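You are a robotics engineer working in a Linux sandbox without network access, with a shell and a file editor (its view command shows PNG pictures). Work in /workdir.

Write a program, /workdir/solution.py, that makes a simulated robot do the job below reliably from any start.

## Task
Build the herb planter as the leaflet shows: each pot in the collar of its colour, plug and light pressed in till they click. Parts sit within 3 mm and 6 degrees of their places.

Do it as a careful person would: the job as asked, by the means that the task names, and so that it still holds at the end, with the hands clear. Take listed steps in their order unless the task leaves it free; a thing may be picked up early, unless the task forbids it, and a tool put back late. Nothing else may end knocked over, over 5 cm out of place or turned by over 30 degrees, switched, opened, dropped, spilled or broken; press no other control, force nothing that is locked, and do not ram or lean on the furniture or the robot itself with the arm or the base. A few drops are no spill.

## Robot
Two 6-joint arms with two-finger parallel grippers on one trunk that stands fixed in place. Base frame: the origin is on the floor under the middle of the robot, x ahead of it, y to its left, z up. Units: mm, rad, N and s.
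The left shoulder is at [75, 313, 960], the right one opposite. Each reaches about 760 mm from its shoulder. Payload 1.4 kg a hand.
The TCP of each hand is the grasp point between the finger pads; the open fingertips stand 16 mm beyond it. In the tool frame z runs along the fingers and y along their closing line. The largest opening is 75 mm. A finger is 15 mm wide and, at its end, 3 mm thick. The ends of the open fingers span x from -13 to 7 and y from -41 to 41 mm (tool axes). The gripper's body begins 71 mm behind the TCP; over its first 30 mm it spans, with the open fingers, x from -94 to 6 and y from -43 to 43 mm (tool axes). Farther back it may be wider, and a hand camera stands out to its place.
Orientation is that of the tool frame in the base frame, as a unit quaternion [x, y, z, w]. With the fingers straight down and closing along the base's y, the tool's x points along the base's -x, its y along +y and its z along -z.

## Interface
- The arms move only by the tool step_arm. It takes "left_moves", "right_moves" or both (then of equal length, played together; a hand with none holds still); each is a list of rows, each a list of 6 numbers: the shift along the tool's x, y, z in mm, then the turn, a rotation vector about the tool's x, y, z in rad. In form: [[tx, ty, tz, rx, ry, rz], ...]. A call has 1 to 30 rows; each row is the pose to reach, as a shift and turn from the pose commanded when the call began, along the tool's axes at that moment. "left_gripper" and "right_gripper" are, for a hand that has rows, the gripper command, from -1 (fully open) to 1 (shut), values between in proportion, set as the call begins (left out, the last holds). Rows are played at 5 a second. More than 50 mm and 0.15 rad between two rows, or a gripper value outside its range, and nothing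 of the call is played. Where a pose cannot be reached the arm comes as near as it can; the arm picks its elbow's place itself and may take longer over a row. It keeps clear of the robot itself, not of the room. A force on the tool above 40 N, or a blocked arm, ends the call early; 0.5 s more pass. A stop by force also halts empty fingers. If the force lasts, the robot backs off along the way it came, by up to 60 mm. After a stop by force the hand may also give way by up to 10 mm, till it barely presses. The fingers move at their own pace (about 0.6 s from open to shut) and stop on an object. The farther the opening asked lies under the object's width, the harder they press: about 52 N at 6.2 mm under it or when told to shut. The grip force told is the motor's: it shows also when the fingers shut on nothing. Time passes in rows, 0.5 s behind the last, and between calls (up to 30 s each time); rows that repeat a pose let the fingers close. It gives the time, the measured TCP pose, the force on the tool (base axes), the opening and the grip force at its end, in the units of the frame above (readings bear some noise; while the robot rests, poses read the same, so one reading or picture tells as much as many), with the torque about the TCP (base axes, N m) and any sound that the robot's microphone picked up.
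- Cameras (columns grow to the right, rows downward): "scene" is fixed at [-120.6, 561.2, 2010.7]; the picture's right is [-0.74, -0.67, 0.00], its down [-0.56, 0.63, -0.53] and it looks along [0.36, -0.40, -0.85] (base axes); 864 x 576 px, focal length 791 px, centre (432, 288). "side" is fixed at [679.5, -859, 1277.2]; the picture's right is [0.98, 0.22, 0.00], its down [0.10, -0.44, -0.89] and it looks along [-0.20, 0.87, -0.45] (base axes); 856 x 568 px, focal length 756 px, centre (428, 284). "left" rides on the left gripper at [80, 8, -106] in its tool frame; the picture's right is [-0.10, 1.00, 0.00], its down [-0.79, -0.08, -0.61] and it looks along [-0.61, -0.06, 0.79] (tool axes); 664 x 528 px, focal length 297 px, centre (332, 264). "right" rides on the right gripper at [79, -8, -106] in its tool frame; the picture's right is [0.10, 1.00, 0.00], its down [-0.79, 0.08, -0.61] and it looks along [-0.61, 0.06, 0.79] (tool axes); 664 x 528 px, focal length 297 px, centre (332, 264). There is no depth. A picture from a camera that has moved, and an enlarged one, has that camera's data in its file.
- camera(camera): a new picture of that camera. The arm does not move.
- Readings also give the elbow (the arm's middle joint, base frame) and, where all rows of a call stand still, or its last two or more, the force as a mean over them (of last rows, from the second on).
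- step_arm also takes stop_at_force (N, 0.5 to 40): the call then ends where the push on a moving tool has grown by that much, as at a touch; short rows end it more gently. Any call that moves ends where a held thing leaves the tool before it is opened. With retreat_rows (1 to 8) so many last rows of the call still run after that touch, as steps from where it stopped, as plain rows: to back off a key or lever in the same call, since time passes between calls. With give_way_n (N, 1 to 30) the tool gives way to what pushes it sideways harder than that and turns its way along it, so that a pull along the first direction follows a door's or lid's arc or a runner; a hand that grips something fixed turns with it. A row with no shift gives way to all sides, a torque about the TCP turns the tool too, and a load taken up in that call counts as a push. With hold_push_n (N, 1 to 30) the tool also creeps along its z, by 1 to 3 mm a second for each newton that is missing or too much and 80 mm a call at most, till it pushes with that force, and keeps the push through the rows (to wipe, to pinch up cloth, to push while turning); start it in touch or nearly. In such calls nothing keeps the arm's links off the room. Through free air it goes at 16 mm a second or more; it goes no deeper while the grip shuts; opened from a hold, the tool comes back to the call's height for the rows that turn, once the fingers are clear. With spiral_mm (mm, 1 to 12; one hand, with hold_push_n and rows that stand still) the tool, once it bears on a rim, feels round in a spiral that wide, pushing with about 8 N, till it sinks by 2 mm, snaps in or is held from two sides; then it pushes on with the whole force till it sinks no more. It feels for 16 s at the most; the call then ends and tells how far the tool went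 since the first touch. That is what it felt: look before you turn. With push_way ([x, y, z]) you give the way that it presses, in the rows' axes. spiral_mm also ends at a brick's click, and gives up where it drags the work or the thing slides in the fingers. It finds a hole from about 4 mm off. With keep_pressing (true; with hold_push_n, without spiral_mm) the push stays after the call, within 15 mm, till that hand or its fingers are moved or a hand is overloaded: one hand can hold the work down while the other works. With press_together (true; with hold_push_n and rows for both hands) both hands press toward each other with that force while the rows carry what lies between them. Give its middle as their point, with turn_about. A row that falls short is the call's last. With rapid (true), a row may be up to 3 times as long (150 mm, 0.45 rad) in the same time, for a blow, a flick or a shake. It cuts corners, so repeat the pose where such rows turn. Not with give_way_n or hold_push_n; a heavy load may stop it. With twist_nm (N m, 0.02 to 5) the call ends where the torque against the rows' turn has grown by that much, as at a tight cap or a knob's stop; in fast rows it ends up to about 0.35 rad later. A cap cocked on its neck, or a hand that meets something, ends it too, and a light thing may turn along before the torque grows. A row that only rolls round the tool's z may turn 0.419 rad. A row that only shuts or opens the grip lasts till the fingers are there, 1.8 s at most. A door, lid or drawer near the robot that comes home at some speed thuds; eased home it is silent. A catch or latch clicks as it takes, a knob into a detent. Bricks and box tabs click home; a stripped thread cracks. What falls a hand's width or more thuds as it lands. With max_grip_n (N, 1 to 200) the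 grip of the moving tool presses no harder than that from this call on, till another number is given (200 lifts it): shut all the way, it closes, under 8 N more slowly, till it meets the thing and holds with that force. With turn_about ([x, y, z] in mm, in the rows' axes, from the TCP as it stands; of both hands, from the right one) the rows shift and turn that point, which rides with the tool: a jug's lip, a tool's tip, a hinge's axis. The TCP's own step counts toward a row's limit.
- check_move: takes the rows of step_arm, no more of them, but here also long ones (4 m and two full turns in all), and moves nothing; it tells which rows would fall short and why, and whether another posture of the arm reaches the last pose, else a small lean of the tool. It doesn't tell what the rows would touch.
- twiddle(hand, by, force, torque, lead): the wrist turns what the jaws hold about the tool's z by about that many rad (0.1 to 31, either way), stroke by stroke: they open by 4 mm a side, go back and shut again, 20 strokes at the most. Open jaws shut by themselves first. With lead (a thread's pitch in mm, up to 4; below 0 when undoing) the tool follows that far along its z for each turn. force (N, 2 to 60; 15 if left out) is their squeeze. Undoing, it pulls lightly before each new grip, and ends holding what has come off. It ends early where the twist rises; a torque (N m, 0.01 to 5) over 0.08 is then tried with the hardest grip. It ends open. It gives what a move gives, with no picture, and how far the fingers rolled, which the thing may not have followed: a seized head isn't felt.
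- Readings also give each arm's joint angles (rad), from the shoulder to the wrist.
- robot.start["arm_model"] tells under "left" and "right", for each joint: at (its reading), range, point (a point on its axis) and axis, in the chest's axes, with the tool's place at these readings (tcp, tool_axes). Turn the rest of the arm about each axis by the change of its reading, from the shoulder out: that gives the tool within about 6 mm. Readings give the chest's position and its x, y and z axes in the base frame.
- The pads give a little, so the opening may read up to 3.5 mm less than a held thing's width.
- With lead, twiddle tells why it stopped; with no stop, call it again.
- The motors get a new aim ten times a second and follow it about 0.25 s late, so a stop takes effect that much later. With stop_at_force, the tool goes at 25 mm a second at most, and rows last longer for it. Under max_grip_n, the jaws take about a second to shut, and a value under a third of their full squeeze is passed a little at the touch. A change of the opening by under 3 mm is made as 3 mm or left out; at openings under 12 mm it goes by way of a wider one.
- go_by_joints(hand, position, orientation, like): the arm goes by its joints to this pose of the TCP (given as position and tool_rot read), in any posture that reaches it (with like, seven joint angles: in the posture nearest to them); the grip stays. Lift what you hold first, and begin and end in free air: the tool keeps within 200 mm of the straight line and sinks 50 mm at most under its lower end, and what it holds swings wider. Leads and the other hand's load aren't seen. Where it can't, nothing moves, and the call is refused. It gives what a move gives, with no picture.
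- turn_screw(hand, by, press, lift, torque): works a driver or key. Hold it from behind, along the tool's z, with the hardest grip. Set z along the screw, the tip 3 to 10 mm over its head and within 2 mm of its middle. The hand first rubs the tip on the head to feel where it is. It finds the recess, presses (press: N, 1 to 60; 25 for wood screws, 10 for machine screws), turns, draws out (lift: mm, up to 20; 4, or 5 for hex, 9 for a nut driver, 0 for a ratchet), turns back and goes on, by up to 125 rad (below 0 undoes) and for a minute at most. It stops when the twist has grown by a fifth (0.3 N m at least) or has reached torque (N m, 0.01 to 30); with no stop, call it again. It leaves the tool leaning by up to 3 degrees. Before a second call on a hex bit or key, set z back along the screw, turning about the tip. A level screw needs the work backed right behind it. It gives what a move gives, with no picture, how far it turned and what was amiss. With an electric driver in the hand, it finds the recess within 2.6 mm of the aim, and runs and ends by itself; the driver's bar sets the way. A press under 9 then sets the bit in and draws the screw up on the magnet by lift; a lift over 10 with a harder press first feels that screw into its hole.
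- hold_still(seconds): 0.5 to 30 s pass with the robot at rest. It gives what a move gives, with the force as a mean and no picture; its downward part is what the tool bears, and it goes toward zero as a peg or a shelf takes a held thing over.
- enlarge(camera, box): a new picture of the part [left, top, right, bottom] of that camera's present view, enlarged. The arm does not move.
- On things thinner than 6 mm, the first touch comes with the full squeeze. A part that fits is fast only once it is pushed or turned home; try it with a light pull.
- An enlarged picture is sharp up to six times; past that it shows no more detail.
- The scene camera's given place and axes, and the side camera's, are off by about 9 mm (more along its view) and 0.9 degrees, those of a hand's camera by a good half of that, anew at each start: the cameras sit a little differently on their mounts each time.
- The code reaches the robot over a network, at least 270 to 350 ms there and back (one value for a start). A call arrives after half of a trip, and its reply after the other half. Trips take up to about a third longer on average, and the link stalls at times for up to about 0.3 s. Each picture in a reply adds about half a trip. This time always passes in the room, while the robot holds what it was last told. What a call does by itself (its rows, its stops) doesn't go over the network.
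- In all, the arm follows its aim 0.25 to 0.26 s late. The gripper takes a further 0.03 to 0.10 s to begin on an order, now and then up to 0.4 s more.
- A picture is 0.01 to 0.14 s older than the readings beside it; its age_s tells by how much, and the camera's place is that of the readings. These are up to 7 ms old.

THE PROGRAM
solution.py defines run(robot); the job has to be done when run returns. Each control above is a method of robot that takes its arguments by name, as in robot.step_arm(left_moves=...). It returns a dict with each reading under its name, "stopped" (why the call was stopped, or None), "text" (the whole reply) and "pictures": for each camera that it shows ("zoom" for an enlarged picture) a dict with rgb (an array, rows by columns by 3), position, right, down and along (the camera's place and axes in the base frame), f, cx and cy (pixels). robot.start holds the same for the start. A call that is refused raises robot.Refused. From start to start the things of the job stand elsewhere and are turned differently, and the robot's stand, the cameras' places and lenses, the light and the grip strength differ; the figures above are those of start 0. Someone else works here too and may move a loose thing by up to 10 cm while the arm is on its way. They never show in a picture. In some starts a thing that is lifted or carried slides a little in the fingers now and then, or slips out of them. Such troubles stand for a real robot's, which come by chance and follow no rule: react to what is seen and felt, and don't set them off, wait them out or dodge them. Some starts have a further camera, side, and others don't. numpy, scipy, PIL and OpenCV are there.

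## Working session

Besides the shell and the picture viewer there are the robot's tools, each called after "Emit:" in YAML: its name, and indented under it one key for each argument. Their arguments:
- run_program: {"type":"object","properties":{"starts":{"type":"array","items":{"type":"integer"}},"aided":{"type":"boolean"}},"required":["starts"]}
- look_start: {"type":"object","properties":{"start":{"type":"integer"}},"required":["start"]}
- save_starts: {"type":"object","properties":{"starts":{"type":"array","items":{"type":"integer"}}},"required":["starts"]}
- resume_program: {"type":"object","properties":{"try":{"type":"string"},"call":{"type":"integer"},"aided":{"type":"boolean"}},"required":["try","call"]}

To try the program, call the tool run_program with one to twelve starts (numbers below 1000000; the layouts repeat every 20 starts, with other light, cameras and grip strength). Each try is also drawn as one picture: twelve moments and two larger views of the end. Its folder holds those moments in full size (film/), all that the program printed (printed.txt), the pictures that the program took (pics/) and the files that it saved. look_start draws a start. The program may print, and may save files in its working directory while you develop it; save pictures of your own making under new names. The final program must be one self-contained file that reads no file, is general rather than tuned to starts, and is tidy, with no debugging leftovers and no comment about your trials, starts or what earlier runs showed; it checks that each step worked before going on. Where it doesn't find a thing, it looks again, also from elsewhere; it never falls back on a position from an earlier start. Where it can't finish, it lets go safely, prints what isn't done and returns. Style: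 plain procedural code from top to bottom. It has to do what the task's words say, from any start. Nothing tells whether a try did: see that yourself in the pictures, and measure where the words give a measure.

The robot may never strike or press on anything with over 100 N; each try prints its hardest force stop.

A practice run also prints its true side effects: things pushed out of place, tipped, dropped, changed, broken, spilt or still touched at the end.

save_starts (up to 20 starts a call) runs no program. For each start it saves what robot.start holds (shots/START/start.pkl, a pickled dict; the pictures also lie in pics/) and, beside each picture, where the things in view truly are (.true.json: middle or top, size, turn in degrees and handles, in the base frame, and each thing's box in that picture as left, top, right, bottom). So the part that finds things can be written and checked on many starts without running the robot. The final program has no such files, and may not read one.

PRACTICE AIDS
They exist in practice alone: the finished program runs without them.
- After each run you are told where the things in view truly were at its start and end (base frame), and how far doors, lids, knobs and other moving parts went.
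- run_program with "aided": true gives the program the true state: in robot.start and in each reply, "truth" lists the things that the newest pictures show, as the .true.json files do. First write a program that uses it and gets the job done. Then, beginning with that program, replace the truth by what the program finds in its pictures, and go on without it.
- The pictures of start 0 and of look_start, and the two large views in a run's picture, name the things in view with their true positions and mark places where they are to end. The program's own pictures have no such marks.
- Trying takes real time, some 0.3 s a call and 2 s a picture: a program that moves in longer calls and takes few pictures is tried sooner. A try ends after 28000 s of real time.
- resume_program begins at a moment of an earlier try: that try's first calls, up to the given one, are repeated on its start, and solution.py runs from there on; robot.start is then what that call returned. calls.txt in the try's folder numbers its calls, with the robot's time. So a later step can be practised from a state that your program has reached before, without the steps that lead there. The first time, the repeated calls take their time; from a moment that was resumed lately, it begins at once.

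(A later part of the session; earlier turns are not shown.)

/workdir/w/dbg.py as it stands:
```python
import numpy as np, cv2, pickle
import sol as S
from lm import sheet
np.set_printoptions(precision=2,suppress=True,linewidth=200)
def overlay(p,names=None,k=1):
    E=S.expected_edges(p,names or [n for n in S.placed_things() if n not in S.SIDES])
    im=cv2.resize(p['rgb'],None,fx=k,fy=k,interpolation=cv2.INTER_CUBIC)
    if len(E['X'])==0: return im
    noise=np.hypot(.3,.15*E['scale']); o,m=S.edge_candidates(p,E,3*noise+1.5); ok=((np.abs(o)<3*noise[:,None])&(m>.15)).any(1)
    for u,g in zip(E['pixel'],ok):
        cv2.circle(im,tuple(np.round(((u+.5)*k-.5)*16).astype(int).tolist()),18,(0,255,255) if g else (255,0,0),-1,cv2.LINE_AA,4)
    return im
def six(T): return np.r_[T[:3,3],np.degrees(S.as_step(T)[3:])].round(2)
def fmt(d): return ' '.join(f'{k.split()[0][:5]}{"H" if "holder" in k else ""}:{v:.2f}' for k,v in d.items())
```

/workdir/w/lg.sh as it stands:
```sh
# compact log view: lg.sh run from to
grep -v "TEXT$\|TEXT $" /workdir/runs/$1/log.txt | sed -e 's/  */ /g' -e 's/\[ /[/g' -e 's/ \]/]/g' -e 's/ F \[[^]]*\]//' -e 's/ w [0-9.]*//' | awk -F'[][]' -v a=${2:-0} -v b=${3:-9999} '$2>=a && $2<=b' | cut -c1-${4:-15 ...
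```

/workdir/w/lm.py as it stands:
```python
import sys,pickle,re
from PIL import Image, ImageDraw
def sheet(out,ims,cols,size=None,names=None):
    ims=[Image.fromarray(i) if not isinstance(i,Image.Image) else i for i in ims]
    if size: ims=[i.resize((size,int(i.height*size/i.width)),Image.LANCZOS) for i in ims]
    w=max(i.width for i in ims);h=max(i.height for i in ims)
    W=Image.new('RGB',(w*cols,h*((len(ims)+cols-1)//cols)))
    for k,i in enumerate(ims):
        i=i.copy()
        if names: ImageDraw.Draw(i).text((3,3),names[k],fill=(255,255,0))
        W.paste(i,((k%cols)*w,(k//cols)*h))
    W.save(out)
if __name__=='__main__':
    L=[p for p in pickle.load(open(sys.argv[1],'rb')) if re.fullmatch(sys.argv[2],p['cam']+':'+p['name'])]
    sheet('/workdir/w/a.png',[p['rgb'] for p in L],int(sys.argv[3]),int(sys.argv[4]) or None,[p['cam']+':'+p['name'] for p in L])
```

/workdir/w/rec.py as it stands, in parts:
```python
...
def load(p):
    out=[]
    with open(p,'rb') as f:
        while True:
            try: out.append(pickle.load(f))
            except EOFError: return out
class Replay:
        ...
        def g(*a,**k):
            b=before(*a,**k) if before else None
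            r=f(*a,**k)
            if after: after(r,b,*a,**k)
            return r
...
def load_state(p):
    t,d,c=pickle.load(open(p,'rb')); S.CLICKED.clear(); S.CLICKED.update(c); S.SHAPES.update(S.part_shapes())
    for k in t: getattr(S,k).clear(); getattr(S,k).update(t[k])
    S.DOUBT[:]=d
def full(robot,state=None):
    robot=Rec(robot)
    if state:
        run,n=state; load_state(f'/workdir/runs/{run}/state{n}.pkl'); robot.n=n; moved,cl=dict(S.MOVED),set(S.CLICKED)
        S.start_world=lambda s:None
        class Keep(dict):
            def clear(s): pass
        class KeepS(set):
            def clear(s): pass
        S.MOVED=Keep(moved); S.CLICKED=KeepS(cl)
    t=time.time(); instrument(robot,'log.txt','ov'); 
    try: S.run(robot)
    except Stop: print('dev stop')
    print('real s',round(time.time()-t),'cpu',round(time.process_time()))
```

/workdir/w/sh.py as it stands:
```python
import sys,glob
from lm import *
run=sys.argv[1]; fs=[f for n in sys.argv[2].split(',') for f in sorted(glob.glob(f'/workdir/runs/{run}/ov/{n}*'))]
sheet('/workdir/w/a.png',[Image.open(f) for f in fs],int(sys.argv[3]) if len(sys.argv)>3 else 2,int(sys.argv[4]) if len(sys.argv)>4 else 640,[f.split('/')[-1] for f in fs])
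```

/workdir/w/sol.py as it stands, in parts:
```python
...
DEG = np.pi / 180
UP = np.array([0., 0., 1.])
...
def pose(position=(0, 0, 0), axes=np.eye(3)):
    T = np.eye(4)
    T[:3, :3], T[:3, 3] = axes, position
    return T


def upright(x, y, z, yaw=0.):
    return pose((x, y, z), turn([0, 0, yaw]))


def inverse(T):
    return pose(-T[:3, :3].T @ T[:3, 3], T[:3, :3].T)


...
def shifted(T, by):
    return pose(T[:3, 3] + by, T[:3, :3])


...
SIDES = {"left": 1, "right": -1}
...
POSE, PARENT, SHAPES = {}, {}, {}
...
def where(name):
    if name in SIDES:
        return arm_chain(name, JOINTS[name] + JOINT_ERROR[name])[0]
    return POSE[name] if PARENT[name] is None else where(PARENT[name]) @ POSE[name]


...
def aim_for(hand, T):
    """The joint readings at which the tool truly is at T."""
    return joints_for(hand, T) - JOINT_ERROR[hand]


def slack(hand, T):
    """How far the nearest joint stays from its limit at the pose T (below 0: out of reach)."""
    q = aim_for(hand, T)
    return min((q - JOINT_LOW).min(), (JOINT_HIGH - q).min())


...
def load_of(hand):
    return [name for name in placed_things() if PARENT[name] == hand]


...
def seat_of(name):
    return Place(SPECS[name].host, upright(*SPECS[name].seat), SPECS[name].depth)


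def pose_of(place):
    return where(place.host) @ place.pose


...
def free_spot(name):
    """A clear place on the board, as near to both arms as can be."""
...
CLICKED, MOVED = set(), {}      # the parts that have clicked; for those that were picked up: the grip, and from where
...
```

Emit:
run_program:
  starts: [41,42,43,44,45,46,47,48,49,50,51,52]

```text
start 41: the program ran to its end; ended at 1831 s after 771 calls; force stops 0; side effects: hp lamp is still touched; picture: runs/029_start41/film.png
truly, at the start (base frame, mm): pot deck middle [550.0, 175.0, 780.0], turned 0.0 degrees; basil net pot middle [430.0, -400.0, 791.0], turned -90.0 degrees; thyme net pot middle [425.0, 280.0, 791.0], turned -90.0 degrees; chive net pot middle [430.0, -315.0, 791.0], turned -90.0 degrees; parsley net pot middle [510.0, 280.0, 791.0], turned -90.0 degrees; water gauge middle [585.0, 280.0, 806.0], turned -90.0 degrees; filler plug middle [505.0, -320.0, 772.0], turned -90.0 degrees; planter light middle [597.0, -360.0, 851.0], turned -90.0 degrees
truly, at the end (base frame, mm): pot deck middle [577.0, -72.0, 830.0], turned -90.0 degrees; basil net pot middle [578.0, 54.0, 822.0], turned 1.0 degrees; thyme net pot middle [577.0, -12.0, 822.0], turned -97.0 degrees; chive net pot middle [578.0, -77.0, 822.0], turned -38.0 degrees; parsley net pot middle [578.0, -142.0, 822.0], turned -113.0 degrees; water gauge middle [599.0, -204.0, 831.0], turned -150.0 degrees; filler plug middle [557.0, -205.0, 835.0], turned -91.0 degrees; planter light middle [590.0, -362.0, 888.0], turned -91.0 degrees; herb trough middle [587.0, -71.0, 796.0], turned -90.0 degrees; planter board middle [547.0, -71.0, 778.0], turned -90.0 degrees; planter leaflet middle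 [825.0, -70.0, 883.0], turned -90.0 degrees; bean jug middle [970.0, -371.0, 792.0], turned -90.0 degrees
truly, parts that move: nutcracker lever turns from -95 (shut) to 0 (open) degrees: -95 at the start, -95 to -95 on the way, -95 at the end
[509] Trouble: the right arm has no free way
[583] Trouble: the right arm has no free way
[653] Trouble: the right arm has no free way
[708] Trouble: the right arm has no free way
dev stop
real s 2621 cpu 236

start 42: the program ran to its end; ended at 2049 s after 854 calls; force stops 0; side effects: hp gauge is still touched; picture: runs/029_start42/film.png
truly, at the start (base frame, mm): pot deck middle [550.0, 175.0, 780.0], turned 0.0 degrees; basil net pot middle [430.0, -400.0, 791.0], turned -90.0 degrees; thyme net pot middle [425.0, 280.0, 791.0], turned -90.0 degrees; chive net pot middle [430.0, -315.0, 791.0], turned -90.0 degrees; parsley net pot middle [510.0, 280.0, 791.0], turned -90.0 degrees; water gauge middle [585.0, 280.0, 806.0], turned -90.0 degrees; filler plug middle [505.0, -320.0, 772.0], turned -90.0 degrees; planter light middle [597.0, -360.0, 851.0], turned -90.0 degrees
truly, at the end (base frame, mm): pot deck middle [579.0, -69.0, 830.0], turned -91.0 degrees; basil net pot middle [580.0, 56.0, 822.0], turned -61.0 degrees; thyme net pot middle [580.0, -9.0, 822.0], turned -91.0 degrees; chive net pot middle [579.0, -74.0, 822.0], turned -45.0 degrees; parsley net pot middle [578.0, -139.0, 822.0], turned -150.0 degrees; water gauge middle [611.0, 282.0, 836.0], turned -78.0 degrees; filler plug middle [505.0, -320.0, 772.0], turned -90.0 degrees; planter light middle [597.0, -360.0, 851.0], turned -90.0 degrees; herb trough middle [588.0, -70.0, 796.0], turned -91.0 degrees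; planter board middle [550.0, -70.0, 778.0], turned -90.0 degrees; nutcracker middle [785.0, 500.0, 784.0], turned -90.0 degrees; planter leaflet middle [833.0, -66.0, 883.0], turned -91.0 degrees; nutcracker lever middle [908.0, 500.0, 946.0], turned to -95.0 degrees (shut -95.0, open 0.0); masa ball middle [1001.0, 199.0, 783.0]
truly, parts that move: nutcracker lever turns from -95 (shut) to 0 (open) degrees: -95 at the start, -95 to -95 on the way, -95 at the end
[380] Trouble: the left arm has no free way
[443] Trouble: the left arm has no free way
[524] Trouble: the gauge is not where it was
[590] Trouble: the left arm has no free way
dev stop
real s 2803 cpu 224

start 43: the program ran to its end; ended at 1295 s after 529 calls; force stops 0; side effects: cracker was pushed out of place; hp lamp is still touched; picture: runs/029_start43/film.png
truly, at the start (base frame, mm): pot deck middle [550.0, 175.0, 780.0], turned 0.0 degrees; basil net pot middle [430.0, -400.0, 791.0], turned -90.0 degrees; thyme net pot middle [425.0, 280.0, 791.0], turned -90.0 degrees; chive net pot middle [430.0, -315.0, 791.0], turned -90.0 degrees; parsley net pot middle [510.0, 280.0, 791.0], turned -90.0 degrees; water gauge middle [585.0, 280.0, 806.0], turned -90.0 degrees; filler plug middle [505.0, -320.0, 772.0], turned -90.0 degrees; planter light middle [597.0, -360.0, 851.0], turned -90.0 degrees
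truly, at the end (base frame, mm): pot deck middle [553.0, 170.0, 830.0], turned -88.0 degrees; basil net pot middle [548.0, 295.0, 822.0], turned 2.0 degrees; thyme net pot middle [551.0, 230.0, 822.0], turned -117.0 degrees; chive net pot middle [554.0, 165.0, 822.0], turned -52.0 degrees; parsley net pot middle [557.0, 100.0, 822.0], turned -95.0 degrees; water gauge middle [580.0, 38.0, 831.0], turned -145.0 degrees; filler plug middle [538.0, 36.0, 835.0], turned -81.0 degrees; planter light middle [642.0, -371.0, 912.0], turned -77.0 degrees; herb trough middle [563.0, 170.0, 796.0], turned -88.0 degrees; planter board middle [524.0, 166.0, 778.0], turned -88.0 degrees; planter leaflet middle [825.0, -70.0, 883.0], turned -90.0 degrees; bean jug middle [970.0, -371.0, 792.0], turned -90.0 degrees
truly, parts that move: nutcracker lever turns from -95 (shut) to 0 (open) degrees: -95 at the start, -95 to -95 on the way, -95 at the end
[198] Trouble: the thyme pot is not where it was
[485] Trouble: the light is not where it was
[496] Trouble: the light is not where it was
[507] Trouble: the light is not where it was
dev stop
real s 1969 cpu 177

start 44: the program ran to its end; ended at 1633 s after 677 calls; force stops 0; side effects: cracker was pushed out of place; picture: runs/029_start44/film.png
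truly, at the start (base frame, mm): pot deck middle [550.0, 175.0, 780.0], turned 0.0 degrees; basil net pot middle [430.0, -400.0, 791.0], turned -90.0 degrees; thyme net pot middle [425.0, 280.0, 791.0], turned -90.0 degrees; chive net pot middle [430.0, -315.0, 791.0], turned -90.0 degrees; parsley net pot middle [510.0, 280.0, 791.0], turned -90.0 degrees; water gauge middle [585.0, 280.0, 806.0], turned -90.0 degrees; filler plug middle [505.0, -320.0, 772.0], turned -90.0 degrees; planter light middle [597.0, -360.0, 851.0], turned -90.0 degrees
truly, at the end (base frame, mm): pot deck middle [542.0, 175.0, 830.0], turned -91.0 degrees; basil net pot middle [544.0, 300.0, 822.0], turned -58.0 degrees; thyme net pot middle [542.0, 236.0, 822.0], turned -83.0 degrees; chive net pot middle [542.0, 170.0, 822.0], turned -37.0 degrees; parsley net pot middle [541.0, 106.0, 822.0], turned -115.0 degrees; water gauge middle [561.0, 42.0, 831.0], turned -136.0 degrees; filler plug middle [519.0, 43.0, 835.0], turned -69.0 degrees; planter light middle [560.0, -384.0, 758.0], turned -81.0 degrees; herb trough middle [551.0, 176.0, 796.0], turned -91.0 degrees; planter board middle [514.0, 174.0, 778.0], turned -90.0 degrees
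truly, parts that move: nutcracker lever turns from -95 (shut) to 0 (open) degrees: -95 at the start, -95 to -95 on the way, -95 at the end
[494] Trouble: the light is not where it was
[537] Trouble: the light is not where it was
[565] Trouble: not found: light
[593] Trouble: not found: light
dev stop
real s 2376 cpu 269

start 45: the program ran to its end; ended at 987 s after 413 calls; force stops 0; side effects: hp gauge is still touched; picture: runs/029_start45/film.png
truly, at the start (base frame, mm): pot deck middle [550.0, 175.0, 780.0], turned 0.0 degrees; basil net pot middle [430.0, -400.0, 791.0], turned -90.0 degrees; thyme net pot middle [425.0, 280.0, 791.0], turned -90.0 degrees; chive net pot middle [430.0, -315.0, 791.0], turned -90.0 degrees; parsley net pot middle [510.0, 280.0, 791.0], turned -90.0 degrees; water gauge middle [585.0, 280.0, 806.0], turned -90.0 degrees; filler plug middle [505.0, -320.0, 772.0], turned -90.0 degrees; planter light middle [597.0, -360.0, 851.0], turned -90.0 degrees
truly, at the end (base frame, mm): pot deck middle [581.0, -69.0, 830.0], turned -90.0 degrees; basil net pot middle [581.0, 56.0, 822.0], turned 0.0 degrees; thyme net pot middle [581.0, -9.0, 822.0], turned -151.0 degrees; chive net pot middle [581.0, -75.0, 822.0], turned -23.0 degrees; parsley net pot middle [581.0, -139.0, 822.0], turned -142.0 degrees; water gauge middle [458.0, -125.0, 861.0], turned -139.0 degrees; filler plug middle [505.0, -320.0, 772.0], turned -90.0 degrees; planter light middle [597.0, -360.0, 851.0], turned -90.0 degrees; herb trough middle [590.0, -70.0, 796.0], turned -90.0 degrees; planter board middle [550.0, -70.0, 778.0], turned -90.0 degrees; planter leaflet middle [825.0, -70.0, 883.0], turned -90.0 degrees
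truly, parts that move: nutcracker lever turns from -95 (shut) to 0 (open) degrees: -95 at the start, -95 to -95 on the way, -95 at the end
[392] Trouble: the gauge is not where it was
[394] Trouble: the right arm has no free way
[396] Trouble: the right arm has no free way
[398] Trouble: the right arm has no free way
dev stop
real s 1333 cpu 131

start 46: the program ran to its end; ended at 1421 s after 604 calls; force stops 0; side effects: hp lamp is still touched; picture: runs/029_start46/film.png
truly, at the start (base frame, mm): pot deck middle [550.0, 175.0, 780.0], turned 0.0 degrees; basil net pot middle [430.0, -400.0, 791.0], turned -90.0 degrees; thyme net pot middle [425.0, 280.0, 791.0], turned -90.0 degrees; chive net pot middle [430.0, -315.0, 791.0], turned -90.0 degrees; parsley net pot middle [510.0, 280.0, 791.0], turned -90.0 degrees; water gauge middle [585.0, 280.0, 806.0], turned -90.0 degrees; filler plug middle [505.0, -320.0, 772.0], turned -90.0 degrees; planter light middle [597.0, -360.0, 851.0], turned -90.0 degrees
truly, at the end (base frame, mm): pot deck middle [577.0, -71.0, 830.0], turned -90.0 degrees; basil net pot middle [578.0, 53.0, 822.0], turned 18.0 degrees; thyme net pot middle [578.0, -12.0, 822.0], turned -91.0 degrees; chive net pot middle [577.0, -76.0, 822.0], turned -45.0 degrees; parsley net pot middle [577.0, -141.0, 822.0], turned -143.0 degrees; water gauge middle [597.0, -205.0, 831.0], turned -133.0 degrees; filler plug middle [556.0, -204.0, 835.0], turned -105.0 degrees; planter light middle [587.0, -378.0, 908.0], turned -76.0 degrees; herb trough middle [588.0, -70.0, 796.0], turned -90.0 degrees; planter board middle [550.0, -70.0, 778.0], turned -90.0 degrees; bean jug middle [970.0, -371.0, 792.0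], turned -90.0 degrees; planter leaflet middle [832.0, -43.0, 883.0], turned -90.0 degrees
truly, parts that move: nutcracker lever turns from -95 (shut) to 0 (open) degrees: -95 at the start, -95 to -95 on the way, -95 at the end
[344] Trouble: the left arm has no free way
[568] Trouble: the light is not where it was
[580] Trouble: the light is not where it was
[588] Trouble: the light is not where it was
dev stop
real s 2134 cpu 201

start 47: the program ran to its end; ended at 1335 s after 555 calls; force stops 0; side effects: none; picture: runs/029_start47/film.png
truly, at the start (base frame, mm): pot deck middle [550.0, 175.0, 780.0], turned 0.0 degrees; basil net pot middle [430.0, -400.0, 791.0], turned -90.0 degrees; thyme net pot middle [425.0, 280.0, 791.0], turned -90.0 degrees; chive net pot middle [430.0, -315.0, 791.0], turned -90.0 degrees; parsley net pot middle [510.0, 280.0, 791.0], turned -90.0 degrees; water gauge middle [585.0, 280.0, 806.0], turned -90.0 degrees; filler plug middle [505.0, -320.0, 772.0], turned -90.0 degrees; planter light middle [597.0, -360.0, 851.0], turned -90.0 degrees
truly, at the end (base frame, mm): pot deck middle [579.0, -71.0, 830.0], turned -90.0 degrees; basil net pot middle [579.0, 54.0, 822.0], turned 0.0 degrees; thyme net pot middle [579.0, -11.0, 822.0], turned -83.0 degrees; chive net pot middle [579.0, -76.0, 822.0], turned -38.0 degrees; parsley net pot middle [579.0, -140.0, 822.0], turned -97.0 degrees; water gauge middle [600.0, -204.0, 831.0], turned -124.0 degrees; filler plug middle [559.0, -204.0, 835.0], turned -91.0 degrees; planter light middle [604.0, -70.0, 887.0], turned -90.0 degrees
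truly, parts that move: nutcracker lever turns from -95 (shut) to 0 (open) degrees: -95 at the start, -95 to -95 on the way, -95 at the end
[450] Trouble: the right arm has no free way
[555] The planter is built.
real s 1937 cpu 181

start 48: the program ran to its end; ended at 1089 s after 444 calls; force stops 0; side effects: hp thyme on the floor; picture: runs/029_start48/film.png
truly, at the start (base frame, mm): pot deck middle [550.0, 175.0, 780.0], turned 0.0 degrees; basil net pot middle [430.0, -400.0, 791.0], turned -90.0 degrees; thyme net pot middle [425.0, 280.0, 791.0], turned -90.0 degrees; chive net pot middle [430.0, -315.0, 791.0], turned -90.0 degrees; parsley net pot middle [510.0, 280.0, 791.0], turned -90.0 degrees; water gauge middle [585.0, 280.0, 806.0], turned -90.0 degrees; filler plug middle [505.0, -320.0, 772.0], turned -90.0 degrees; planter light middle [597.0, -360.0, 851.0], turned -90.0 degrees
truly, at the end (base frame, mm): pot deck middle [570.0, -68.0, 830.0], turned -87.0 degrees; basil net pot middle [430.0, -400.0, 791.0], turned -90.0 degrees; chive net pot middle [571.0, -73.0, 822.0], turned -72.0 degrees; parsley net pot middle [573.0, -139.0, 822.0], turned -110.0 degrees; water gauge middle [585.0, 280.0, 806.0], turned -90.0 degrees; filler plug middle [505.0, -320.0, 772.0], turned -90.0 degrees; planter light middle [597.0, -359.0, 851.0], turned -90.0 degrees; herb trough middle [580.0, -67.0, 796.0], turned -87.0 degrees; planter board middle [550.0, -70.0, 778.0], turned -90.0 degrees; planter leaflet middle [825.0, -70.0, 883.0], turned -90.0 degrees
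[164] Trouble: the right arm was stopped: stopped in row 7 (right hand): the held thing left the tool; the commanded pose is now the measured one
[173] Trouble: the chive pot is not where it was
[262] Trouble: the thyme pot is not where it was
[319] Trouble: the thyme pot is not where it was
dev stop
real s 1652 cpu 156

start 49: the program ran to its end; ended at 1611 s after 675 calls; force stops 0; side effects: none; picture: runs/029_start49/film.png
truly, at the start (base frame, mm): pot deck middle [550.0, 175.0, 780.0], turned 0.0 degrees; basil net pot middle [430.0, -400.0, 791.0], turned -90.0 degrees; thyme net pot middle [425.0, 280.0, 791.0], turned -90.0 degrees; chive net pot middle [430.0, -315.0, 791.0], turned -90.0 degrees; parsley net pot middle [510.0, 280.0, 791.0], turned -90.0 degrees; water gauge middle [585.0, 280.0, 806.0], turned -90.0 degrees; filler plug middle [505.0, -320.0, 772.0], turned -90.0 degrees; planter light middle [597.0, -360.0, 851.0], turned -90.0 degrees
truly, at the end (base frame, mm): pot deck middle [568.0, -72.0, 830.0], turned -91.0 degrees; basil net pot middle [571.0, 53.0, 822.0], turned 15.0 degrees; thyme net pot middle [569.0, -12.0, 822.0], turned -98.0 degrees; chive net pot middle [568.0, -77.0, 822.0], turned -47.0 degrees; parsley net pot middle [567.0, -142.0, 822.0], turned -106.0 degrees; water gauge middle [586.0, -206.0, 831.0], turned -151.0 degrees; filler plug middle [545.0, -204.0, 835.0], turned -92.0 degrees; planter light middle [655.0, -384.0, 763.0], turned -103.0 degrees; herb trough middle [577.0, -73.0, 796.0], turned -92.0 degrees; planter board middle [539.0, -72.0, 778.0], turned -92.0 degrees
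truly, parts that move: nutcracker lever turns from -95 (shut) to 0 (open) degrees: -95 at the start, -95 to -95 on the way, -95 at the end
[505] Trouble: the light is not where it was
[534] Trouble: the light is not where it was
[563] Trouble: not found: light
[591] Trouble: not found: light
dev stop
real s 2169 cpu 272

start 50: the program ran to its end; ended at 1273 s after 529 calls; force stops 0; side effects: none; picture: runs/029_start50/film.png
truly, at the start (base frame, mm): pot deck middle [550.0, 175.0, 780.0], turned 0.0 degrees; basil net pot middle [430.0, -400.0, 791.0], turned -90.0 degrees; thyme net pot middle [425.0, 280.0, 791.0], turned -90.0 degrees; chive net pot middle [430.0, -315.0, 791.0], turned -90.0 degrees; parsley net pot middle [510.0, 280.0, 791.0], turned -90.0 degrees; water gauge middle [585.0, 280.0, 806.0], turned -90.0 degrees; filler plug middle [505.0, -320.0, 772.0], turned -90.0 degrees; planter light middle [597.0, -360.0, 851.0], turned -90.0 degrees; planter board middle [550.0, -70.0, 778.0], turned -90.0 degrees; herb trough middle [590.0, -70.0, 796.0], turned -90.0 degrees
truly, at the end (base frame, mm): pot deck middle [578.0, -70.0, 830.0], turned -90.0 degrees; basil net pot middle [579.0, 55.0, 822.0], turned -60.0 degrees; thyme net pot middle [579.0, -10.0, 822.0], turned -116.0 degrees; chive net pot middle [579.0, -76.0, 822.0], turned -45.0 degrees; parsley net pot middle [578.0, -140.0, 822.0], turned -116.0 degrees; water gauge middle [599.0, -203.0, 831.0], turned -124.0 degrees; filler plug middle [557.0, -203.0, 835.0], turned -75.0 degrees; planter light middle [604.0, -70.0, 887.0], turned -90.0 degrees
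truly, parts that move: nutcracker lever turns from -95 (shut) to 0 (open) degrees: -95 at the start, -95 to -95 on the way, -95 at the end
[213] Trouble: the thyme pot is not where it was
[529] The planter is built.
real s 1857 cpu 182

start 51: the program ran to its end; ended at 670 s after 298 calls; force stops 0; side effects: none; picture: runs/029_start51/film.png
truly, at the start (base frame, mm): pot deck middle [550.0, 175.0, 780.0], turned 0.0 degrees; basil net pot middle [430.0, -400.0, 791.0], turned -90.0 degrees; thyme net pot middle [425.0, 280.0, 791.0], turned -90.0 degrees; chive net pot middle [430.0, -315.0, 791.0], turned -90.0 degrees; parsley net pot middle [510.0, 280.0, 791.0], turned -90.0 degrees; water gauge middle [585.0, 280.0, 806.0], turned -90.0 degrees; filler plug middle [505.0, -320.0, 772.0], turned -90.0 degrees; planter light middle [597.0, -360.0, 851.0], turned -90.0 degrees; planter board middle [550.0, -70.0, 778.0], turned -90.0 degrees; herb trough middle [590.0, -70.0, 796.0], turned -90.0 degrees
truly, at the end (base frame, mm): pot deck middle [581.0, -69.0, 830.0], turned -90.0 degrees; basil net pot middle [430.0, -400.0, 791.0], turned -90.0 degrees; thyme net pot middle [425.0, 280.0, 791.0], turned -90.0 degrees; chive net pot middle [430.0, -315.0, 791.0], turned -90.0 degrees; parsley net pot middle [581.0, -139.0, 822.0], turned -112.0 degrees; water gauge middle [585.0, 280.0, 806.0], turned -90.0 degrees; filler plug middle [505.0, -320.0, 772.0], turned -90.0 degrees; planter light middle [597.0, -360.0, 851.0], turned -90.0 degrees; herb trough middle [590.0, -70.0, 796.0], turned -90.0 degrees; planter board middle [550.0, -70.0, 778.0], turned -90.0 degrees
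[186] Trouble: not found: light
[214] Trouble: not found: light
[242] Trouble: not found: light
[270] Trouble: not found: light
dev stop
real s 931 cpu 164

start 52: the program ran to its end; ended at 1454 s after 636 calls; force stops 9, the hardest at 43 N; side effects: none; picture: runs/029_start52/film.png
truly, at the start (base frame, mm): pot deck middle [550.0, 175.0, 780.0], turned 0.0 degrees; basil net pot middle [430.0, -400.0, 791.0], turned -90.0 degrees; thyme net pot middle [425.0, 280.0, 791.0], turned -90.0 degrees; chive net pot middle [430.0, -315.0, 791.0], turned -90.0 degrees; parsley net pot middle [510.0, 280.0, 791.0], turned -90.0 degrees; water gauge middle [585.0, 280.0, 806.0], turned -90.0 degrees; filler plug middle [505.0, -320.0, 772.0], turned -90.0 degrees; planter light middle [597.0, -360.0, 851.0], turned -90.0 degrees; planter board middle [550.0, -70.0, 778.0], turned -90.0 degrees; herb trough middle [590.0, -70.0, 796.0], turned -90.0 degrees
truly, at the end (base frame, mm): pot deck middle [580.0, -69.0, 830.0], turned -90.0 degrees; basil net pot middle [581.0, 56.0, 822.0], turned -60.0 degrees; thyme net pot middle [581.0, -10.0, 822.0], turned -157.0 degrees; chive net pot middle [581.0, -75.0, 822.0], turned -45.0 degrees; parsley net pot middle [580.0, -140.0, 822.0], turned -140.0 degrees; water gauge middle [600.0, -202.0, 831.0], turned -132.0 degrees; filler plug middle [560.0, -202.0, 835.0], turned -90.0 degrees; planter light middle [605.0, -70.0, 887.0], turned -90.0 degrees
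truly, parts that move: nutcracker lever turns from -95 (shut) to 0 (open) degrees: -95 at the start, -95 to -95 on the way, -95 at the end
[347] Trouble: the gauge is not where it was
[490] Trouble: the fingers did not meet the plug squarely
[636] The planter is built.
real s 2294 cpu 206
```

```bash
cd /workdir; sh w/lg.sh 029_start43 460 490 140 | grep -v "^.[0-9]*. fit [a-z]* troug:[0-9.]* *\(d[LR].*\)\?$" | tail -22; echo; sh w/lg.sh 029_start41 495 512 140 | tail -9
```

```text
[467] fit ri troug:0.00 light:0.37 at [640.8 -359.4 762.2 2. -2. -89.8] dR [0.8 -0.3 0.2]
[467] fit ri light:0.79 at [641.8 -359.2 766.2 3. -3.5 -79.3] dR [0. 0. -0.]
[468] settle r miss [-0.1 0.9 -0.2] 
[469] grip r (0, 200) 20.5 50.2
[470] glide r miss [-6.9 -4. -46.3] inhand [2.1 -5.2 175.2 -90.6 96.6 48.5] 
[472] fit risc troug:0.09 light:0.08 inhand [2.1 -5.2 175.2 -90.6 96.6 48.5] dR [0. 0. 0.]
[472] fit risc light:0.53 inhand [-0.1 -14. 182.7 -94.3 90.4 52.4] dR [1.5 -0. -0.]
[474] travel r miss [-29.5 -77.2 -89.8] inhand [-0.1 -14. 182.7 -94.3 90.4 52.4] 
[475] travel l miss [-1.1 4.1 5.3] 
[477] TEXT stopped in row 11 (right hand): the arm was blocked; the commanded pose is now the measured one
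[479] TEXT stopped in row 9 (right hand): the arm was blocked; the commanded pose is now the measured one
[480] TEXT stopped in row 30 (right hand): the arm was blocked; the commanded pose is now the measured one
[481] TEXT stopped in row 30 (right hand): the arm was blocked; the commanded pose is now the measured one
[481] settle r miss [-42.5 -21.7 -25.9] inhand [-0.1 -14. 182.7 -94.3 90.4 52.4] stopped in row 30 (right hand): the arm was blocked; the co
[485] fit leriscsi troug:0.01 light:0.10 inhand [-0.1 -14. 182.7 -94.3 90.4 52.4] dL [0. 0. 0.] dR [0. 0. 0.]
[485] fit leriscsi light:0.32 inhand [-0. -11. 180.1 -94.5 97.6 50.4] dL [-0.1 -0.4 0.3] dR [-4. 3.8 -1.8]
[485] PRINT Trouble: the light is not where it was
[485] STATE 485
[486] grip r (0, 200) 19.0 49.7
[487] glide r miss [-0.1 59. 55.7] 
[488] travel r miss [28.4 53.8 43.1] 
[489] travel l miss [0.1 0.2 7.9] 

[506] grip r (0, 200) 19.8 53.6
[507] glide r miss [-5.5 -3.1 -42.2] inhand [-0.6 -8.8 174.4 -94.2 94.1 49.1] 
[509] fit risc troug:0.73 light:0.34 inhand [-0.1 -2.2 174.7 -96.8 94. 48.7] dR [-1. 0.8 -0.4]
[509] fit risc light:0.75 inhand [0.8 -5.3 178. -98.8 96.2 46.2] dR [0.2 0.7 0.2]
[509] PRINT Trouble: the right arm has no free way
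[509] STATE 509
[510] grip r (0, 200) 19.5 54.5
[511] glide r miss [-2.6 -0.1 -11.] 
[512] travel r miss [-5.2 0.1 -3.3] 
```

```bash
cd /workdir; sh w/lg.sh 029_start42 366 382 140 | tail -8; echo; sh w/lg.sh 029_start42 510 526 140 | tail -12; echo 45;  sh w/lg.sh 029_start45 372 396 140 | tail -22
```

```text
[376] settle l miss [0.2 -0.3 1.1] 
[377] grip l (0, 30) 10.9 26.3
[378] glide l miss [-1.9 -0.2 -6.3] inhand [-1.2 -8.5 73.5 -77. 88. 54.2] 
[380] fit lesc deck:0.00 gauge:0.46 inhand [-1. -8.3 73.1 -78.9 89.8 52.4] dL [0.9 -0. 0.7]
[380] PRINT Trouble: the left arm has no free way
[380] STATE 380
[381] grip l (0, 30) 10.9 27.7
[382] glide l miss [-2.7 0.7 -6.7] 

[513] grip l (0, 30) 10.9 26.5
[514] glide l miss [-2. -0.2 -5.2] inhand [-0.9 -9. 73.2 -83.7 83.6 58.8] 
[516] fit lesc deck:0.00 gauge:0.54 inhand [0.2 -8.3 71.8 -84.5 84.4 58.1] dL [0.1 0.8 0.5]
[517] travel l miss [2.4 0.7 11.9] off [-2.2 2.3 82. 0.8 -0.1 0.8] 
[518] travel r miss [0.2 1.4 4.9] 
[520] settle l miss [0.1 1.2 1.4] off [-0.8 -1.1 71.4 -0.3 -0.1 -0.] 
[524] fit leriscsi deck:0.61 gauge:0.16 off [-1.3 -1.3 73.5 -0.5 -0.1 0.] dL [0.5 0.6 -1.4] dR [0.9 -0.5 0.1]
[524] fit leriscsi gauge:0.16 off [-1.3 -1.3 73.5 -0.6 -0. 0.] dL [0. 0. 0.1] dR [-0. 0. 0.]
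[524] PRINT Trouble: the gauge is not where it was
[524] STATE 524
[525] grip l (0, 30) 10.9 27.1
[526] glide l miss [-5.5 7.2 -30.2] 
45
[379] settle r miss [-0.7 -0.3 -0.3] 
[380] fit ri deck:0.61 gauge:0.30 at [447.7 11.7 757.2 0.4 0.2 -120.1] dR [-0.1 0.2 0.1]
[380] fit ri gauge:0.42 at [445.4 9.8 757.2 -5.3 -0.9 -120.] dR [-0. 0. 0.]
[381] settle r miss [0.5 -0.1 1.] 
[382] grip r (0, 30) 10.9 26.8
[383] glide r miss [-2.1 -0.6 -3.5] inhand [4.9 -2.7 79.7 -162.3 32.1 51.5] 
[385] fit risc deck:0.91 gauge:0.71 inhand [1.4 -0.4 79.9 -165.1 32.8 45.2] dR [-0.3 -0.1 0.4]
[386] travel r miss [-4.4 2.6 4.7] off [2.1 -4.2 74.8 -0. -0.1 0.4] 
[387] travel l miss [-4. 2.1 1.8] 
[388] settle r miss [0.8 -0.1 -1.7] off [-1.2 0.5 68.3 -0.2 -0. 0.] 
[392] fit leriscsi deck:0.65 gauge:0.23 off [-1.7 -1.2 71.1 -0.2 0. 0.] dL [0.6 4.2 -1.4] dR [0.4 2.2 1.4]
[392] fit leriscsi gauge:0.23 off [-1.7 -1.2 71.1 -0.2 0. 0.] dL [0. 0. 0.] dR [0. 0. 0.]
[392] PRINT Trouble: the gauge is not where it was
[392] STATE 392
[393] grip r (0, 30) 10.8 26.4
[394] glide r miss [0.1 -1.4 -0.9] 
[394] PRINT Trouble: the right arm has no free way
[394] STATE 394
[395] grip r (0, 30) 10.9 27.4
[396] glide r miss [-20.4 -4.1 -41.4] 
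[396] PRINT Trouble: the right arm has no free way
[396] STATE 396
```

```bash
cd /workdir/w; ls ../runs/029_start45/ov | grep "^392"; python sh.py 029_start45 392_0,392_1,392_2,392_3 2 640
```

```text
392_0left.jpg
392_1right.jpg
392_2scene.jpg
392_3side.jpg
```

View /workdir/w/a.png

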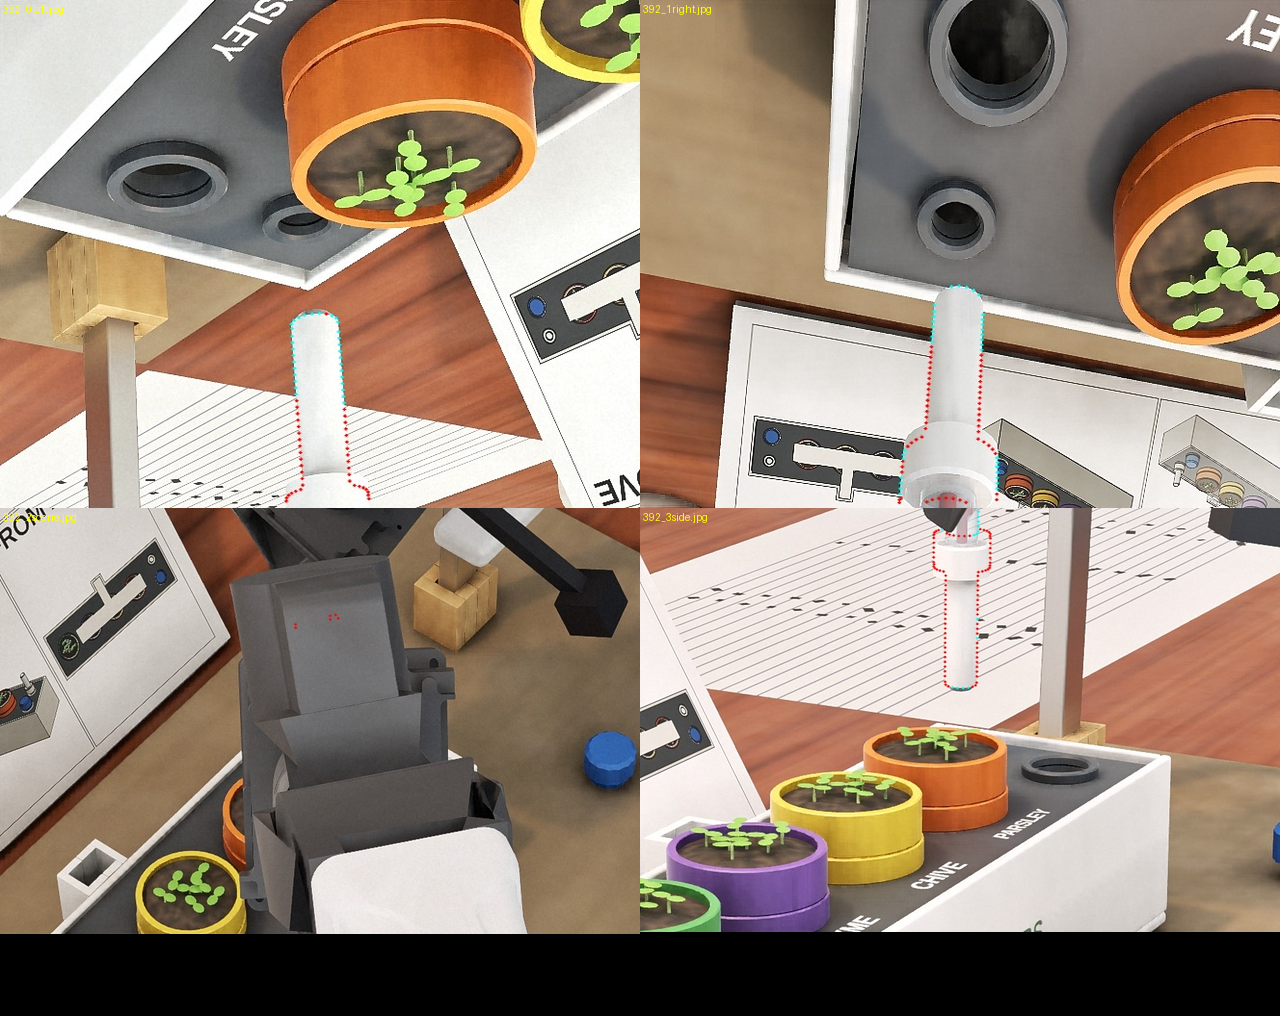

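```bash
cd /workdir/w; cat > d5.py <<'E'
from rec import *
from sol import *
np.set_printoptions(suppress=True,precision=2,linewidth=200)
for run,n in (('029_start42',380),('029_start46',344),('029_start47',450),('029_start45',394)):
    load_state(f'/workdir/runs/{run}/state{n}.pkl')
    h=[h for h in SIDES if load_of(h)][0]; name=load_of(h)[0]; g,origin=MOVED[name]
    plans=[l for l in open(f'/workdir/runs/{run}/log.txt') if 'PLAN' in l and int(l[1:l.index(']')])<=n]; print(run,plans[-1].strip())
    spin=float(plans[-1].split('spin')[1].split()[0])*DEG
    place=free_spot(name) if 'to board' in plans[-1] else seat_of(name); place=place._replace(pose=place.pose@upright(0,0,0,spin))
    if n==394: place=origin
    goal=shifted(pose_of(place),(place.depth+25)*UP)@inverse(POSE[name])
    print('  slack',slack(h,goal),aim_for(h,goal),'planned',aim_for(h,pose_of(place)@g.pose),six(pose_of(place))[:3],'part',six(where(name)))
E
python d5.py; cd ..; sh w/lg.sh 029_start52 440 500 150 | grep -v " fit " | tail -32
```

```text
029_start42 [359] PLAN gauge left head -7 lean 70 spin -38 to deck t 1216
  slack -0.26233442405902824 [-0.74  1.25  0.46  0.25 -0.05 -0.  ] planned [-0.74  1.24  0.79 -0.13 -0.05 -0.  ] [ 600.18 -206.28  787.15] part [589.05 275.08 814.44   1.59  -1.86 -90.12]
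029_start46 [323] PLAN gauge left head 0 lean 69 spin -45 to deck t 1058
  slack -0.22956173334195573 [-0.74  1.22  0.49  0.23 -0.05 -0.03] planned [-0.74  1.21  0.83 -0.16 -0.05 -0.03] [ 602.25 -202.23  784.1 ] part [586.94 280.35 813.02   1.63  -0.94 -90.35]
029_start47 [434] PLAN light right head -0 lean 57 spin 0 to trough t 1471
  slack -0.47762510482155307 [ 0.43  1.07  0.24  0.99 -0.31  0.25] planned [ 0.44  0.81  0.98  0.47 -0.32  0.23] [643.31 -70.04 795.92] part [ 629.6  -359.62  798.74   -0.08   -0.4   -90.39]
029_start45 [366] PLAN gauge right head 37 lean 35 spin -60 to deck t 1188
  slack 0.6566320538739048 [0.65 0.7  1.38 0.65 0.04 0.05] planned [0.65 0.66 1.57 0.42 0.03 0.05] [445.44   9.79 757.3 ] part [ 607.81 -200.23  885.35    0.44    0.2  -149.89]
[459] travel l miss [3.5 0.8 2.6] 
[460] travel r miss [3.7 2.5 2.3] 
[465] STOCK done: ['deck', 'parsl', 'chive', 'thyme', 'basil', 'gauge']
[465] PLAN plug right head -1 lean 26 spin 0 to deck t 1566
[466] grip r (44.6,) 45.1 0.0
[467] travel r miss [5.8 -0.3 9.9] 
[470] glide r miss [23.5 -0.7 34.3] 
[474] settle r miss [23.4 -1.5 30.9] 
[477] TEXT stopped in row 13 (right hand): the force on the tool passed its limit at 40 N (the readings are from after the stop); the commanded pose i
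[477] glide r miss [20.1 0.5 69.1] stopped in row 13 (right hand): the force on the tool passed its limit at 40 N (the readings are from after the sto
[478] TEXT stopped in row 8 (right hand): the force on the tool passed its limit at 42 N (the readings are from after the stop); the commanded pose is
[479] TEXT stopped in row 7 (right hand): the force on the tool passed its limit at 43 N (the readings are from after the stop); the commanded pose is
[480] TEXT stopped in row 8 (right hand): the force on the tool passed its limit at 40 N (the readings are from after the stop); the commanded pose is
[481] TEXT stopped in row 7 (right hand): the force on the tool passed its limit at 42 N (the readings are from after the stop); the commanded pose is
[481] settle r miss [23. -1.4 69.5] stopped in row 7 (right hand): the force on the tool passed its limit at 42 N (the readings are from after the sto
[483] TEXT stopped in row 7 (right hand): the force on the tool passed its limit at 42 N (the readings are from after the stop); the commanded pose is
[484] TEXT stopped in row 7 (right hand): the force on the tool passed its limit at 41 N (the readings are from after the stop); the commanded pose is
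[485] TEXT stopped in row 8 (right hand): the force on the tool passed its limit at 41 N (the readings are from after the stop); the commanded pose is
[486] TEXT stopped in row 7 (right hand): the force on the tool passed its limit at 43 N (the readings are from after the stop); the commanded pose is
[486] settle r miss [21.6 -0.6 68.8] stopped in row 7 (right hand): the force on the tool passed its limit at 43 N (the readings are from after the st
[487] grip r (0, 200) 0.0 41.6
[488] glide r miss [2.1 -1.1 -3.5] 
[489] grip r (44.6,) 43.7 0.1
[490] glide r miss [-30.7 0.8 -56.] 
[490] PRINT Trouble: the fingers did not meet the plug squarely
[490] STATE 490
[491] travel l miss [2.5 1.8 2.1] 
[492] travel r miss [-16.2 5.1 -43.7] 
[497] STOCK done: ['deck', 'parsl', 'chive', 'thyme', 'basil', 'gauge']
[497] PLAN plug right head -1 lean 26 spin 0 to deck t 1731
[498] grip r (44.6,) 44.4 0.1
[499] travel r miss [-34.3 -0.3 -43.3] 
```

```bash
cd /workdir/w; ls ../runs/029_start52/ov | awk -F_ '$1>=465 && $1<=482' | tr '\n' ' '; sh lg.sh 029_start52 465 477 170 | cut -c1-150; python - <<'E'
from rec import *
from lm import *
L=load('/workdir/runs/029_start52/rec.pkl')
ims=[];lab=[]
for n in range(460,483):
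    m,k,r=L[n]
    if m=='step_arm' and n in(467,470,474): print(n,r['right_contact_force'],r['right_position'],list(r['pictures']))
    if m!='step_arm' and n>466: ims.append(Image.fromarray(list(r['pictures'].values())[0]['rgb'])); lab.append(f'{n}{k["camera"]}')
sheet('a.png',ims[:4],2,560,lab)
E
```

```text
465_0left.jpg 465_0right.jpg 465_0scene.jpg 465_0side.jpg 469_0right.jpg 469_1scene.jpg 476_0right.jpg 476_1scene.jpg 482_0right.jpg [465] fit sc troug:0.79 
[465] fit sc troug:0.81 
[465] fit le troug:0.62 dL [-1.8 1.2 -0.8]
[465] fit ri troug:0.60 dR [0.2 1.4 1.]
[465] fit si troug:0.54 
[465] STOCK done: ['deck', 'parsl', 'chive', 'thyme', 'basil', 'gauge']
[465] PLAN plug right head -1 lean 26 spin 0 to deck t 1566
[466] grip r (44.6,) 45.1 0.0
[467] travel r miss [5.8 -0.3 9.9] 
[469] fit risc deck:0.62 plug:0.83 at [505.9 -325.3 758.8 0.2 -1. -90.] dR [-0.6 -1.1 -0.4]
[470] glide r miss [23.5 -0.7 34.3] 
[474] settle r miss [23.4 -1.5 30.9] 
[476] fit risc deck:0.66 plug:0.83 at [506.4 -326. 758.7 0.2 -1. -90.] dR [-3.8 0.9 -2.9]
[477] TEXT stopped in row 13 (right hand): the force on the tool passed its limit at 40 N (the readings are from after the stop); the commanded pose i
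[477] glide r miss [20.1 0.5 69.1] stopped in row 13 (right hand): the force on the tool passed its limit at 40 N (the readings are from after the sto
467 [-0.4, -1.3, 2.5] [492.9, -321.5, 872.2] []
470 [-8.3, -0.5, 8.8] [518.1, -319.6, 858.3] []
474 [-15.5, 1.0, 20.8] [517.5, -321.0, 853.9] []
```

View /workdir/w/a.png

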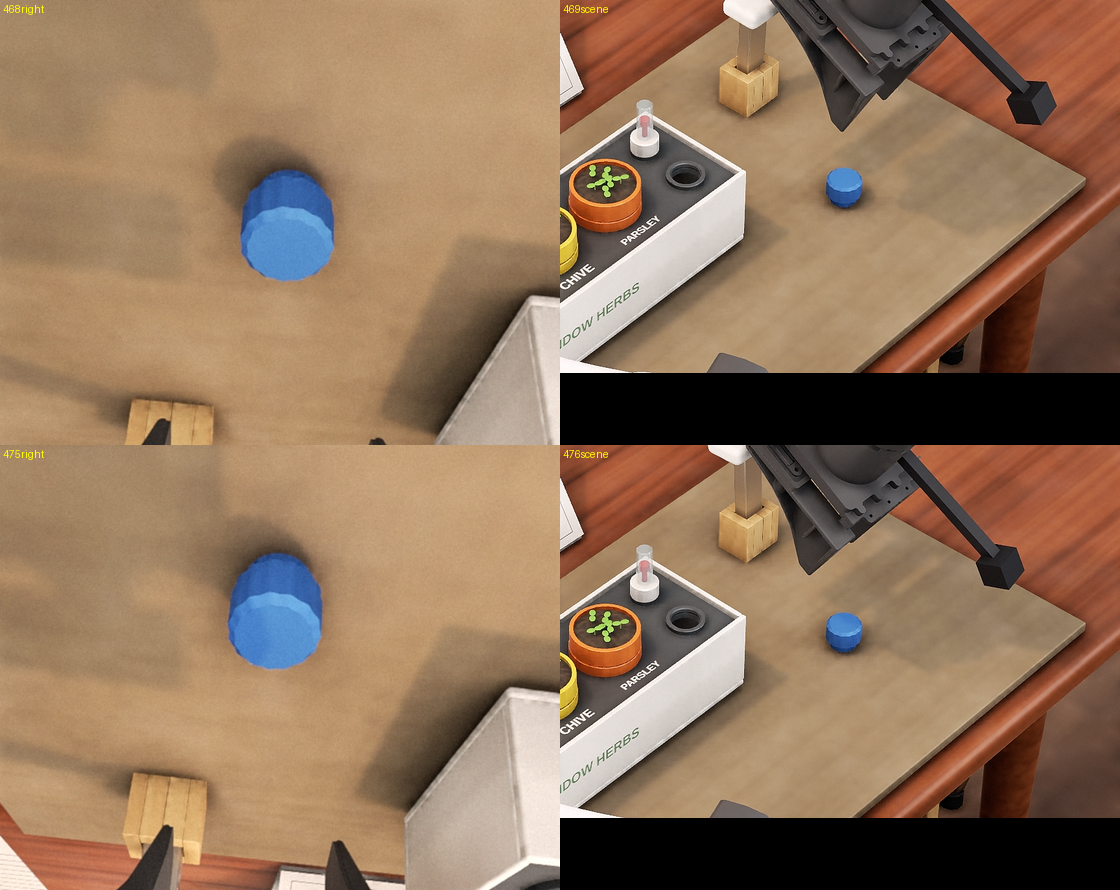

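```bash
cd /workdir; sh w/lg.sh 029_start43 190 200 130 | tail -8; sh w/lg.sh 029_start43 198 215 130 | grep FIND; echo 50; sh w/lg.sh 029_start50 200 214 130 | tail -7;  sh w/lg.sh 029_start50 213 230 130 | grep FIND; echo 48; sh w/lg.sh 029_start48 150 444 130 | grep "FIND\|PRINT\|PLAN\|TEXT\|grip\|STOCK"| head -40
```

```text
[192] glide l miss [4. 1.3 2.8] 
[196] settle l miss [-0.5 -1. -0.6] 
[198] fit lesc deck:0.28 thyme:0.00 at [429.9 281.6 760.2 0.3 -0.3 -89.9] dL [-0.4 -0.1 0.4]
[198] fit lesc thyme:0.05 at [429.9 281.6 760.2 0.3 -0.3 -89.9] dL [0. 0. 0.]
[198] PRINT Trouble: the thyme pot is not where it was
[198] STATE 198
[199] travel l miss [1.4 -1.2 -2.4] 
[200] travel r miss [3.7 -0.7 1.4] 
[205] FIND thyme pot True [491.6 274.8 761.4 0.1 -0. -89.9]
50
[207] glide l miss [3.4 -2.1 3.3] 
[211] settle l miss [0.4 -1.1 -0.1] 
[213] fit lesc deck:0.00 thyme:0.00 at [427.3 274.3 759.3 -0.2 0. -90.2] dL [0. 0. 0.]
[213] fit lesc thyme:0.02 at [427.3 274.3 759.3 -0.2 0. -90.2] dL [0. 0. 0.]
[213] PRINT Trouble: the thyme pot is not where it was
[213] STATE 213
[214] travel l miss [1.2 -0.4 -5.1] 
[220] FIND thyme pot True [513.8 257.7 759.5 -0.2 -0. -90.2]
48
[160] grip r (0, 15) 50.0 11.7
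[164] TEXT stopped in row 7 (right hand): the held thing left the tool; the commanded pose is now the measured one
[164] PRINT Trouble: the right arm was stopped: stopped in row 7 (right hand): the held thing left the tool; the commanded pose is
[165] grip r (0, 15) 4.7 0.1
[173] PRINT Trouble: the chive pot is not where it was
[174] grip r (0, 15) 0.0 24.4
[181] FIND chive pot True [400.1 -314.4 762.1 -0.2 -0.1 -90.1]
[181] STOCK done: ['deck', 'parsl']
[181] PLAN chive pot right head 30 lean 35 spin 15 to deck t 560
[182] grip r (68.9,) 69.1 0.0
[198] grip r (0, 15) 50.0 9.4
[229] grip r (57.9,) 58.3 0.1
[241] STOCK done: ['deck', 'parsl', 'chive']
[241] PLAN thyme pot left head -30 lean 40 spin 0 to deck t 752
[242] grip l (68.9,) 68.8 0.0
[259] grip l (0, 15) 49.7 16.4
[260] TEXT heard: thud, thud, thud
[260] TEXT stopped in row 13 (left hand): the held thing left the tool; the commanded pose is now the measured one
[262] PRINT Trouble: the thyme pot is not where it was
[263] grip l (0, 15) 0.0 9.2
[270] FIND thyme pot False 
[277] FIND thyme pot False 
[284] STOCK done: ['deck', 'parsl', 'chive']
[284] PLAN thyme pot left head -52 lean 46 spin 15 to deck t 877
[285] grip l (68.9,) 69.1 0.1
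[306] grip l (0, 15) 51.1 16.3
[312] TEXT stopped in row 12 (left hand): the held thing left the tool; the commanded pose is now the measured one
[319] PRINT Trouble: the thyme pot is not where it was
[320] grip l (0, 15) 0.0 17.3
[327] FIND trough True [574.4 -67.1 761.7 0. -0.1 -86.8]
[327] FIND thyme pot False 
[334] FIND thyme pot False 
[341] STOCK done: ['parsl', 'chive']
[341] PLAN deck right head 86 lean 52 spin 0 to trough t 1169
[342] grip r (69.8,) 69.5 0.0
[361] grip r (0, 200) 50.8 57.2
[434] grip r (58.8,) 58.7 0.1
[440] PRINT Trouble: the right arm has no free way
[441] PRINT Trouble: the right arm has no free way
[442] PRINT Trouble: the right arm has no free way
```

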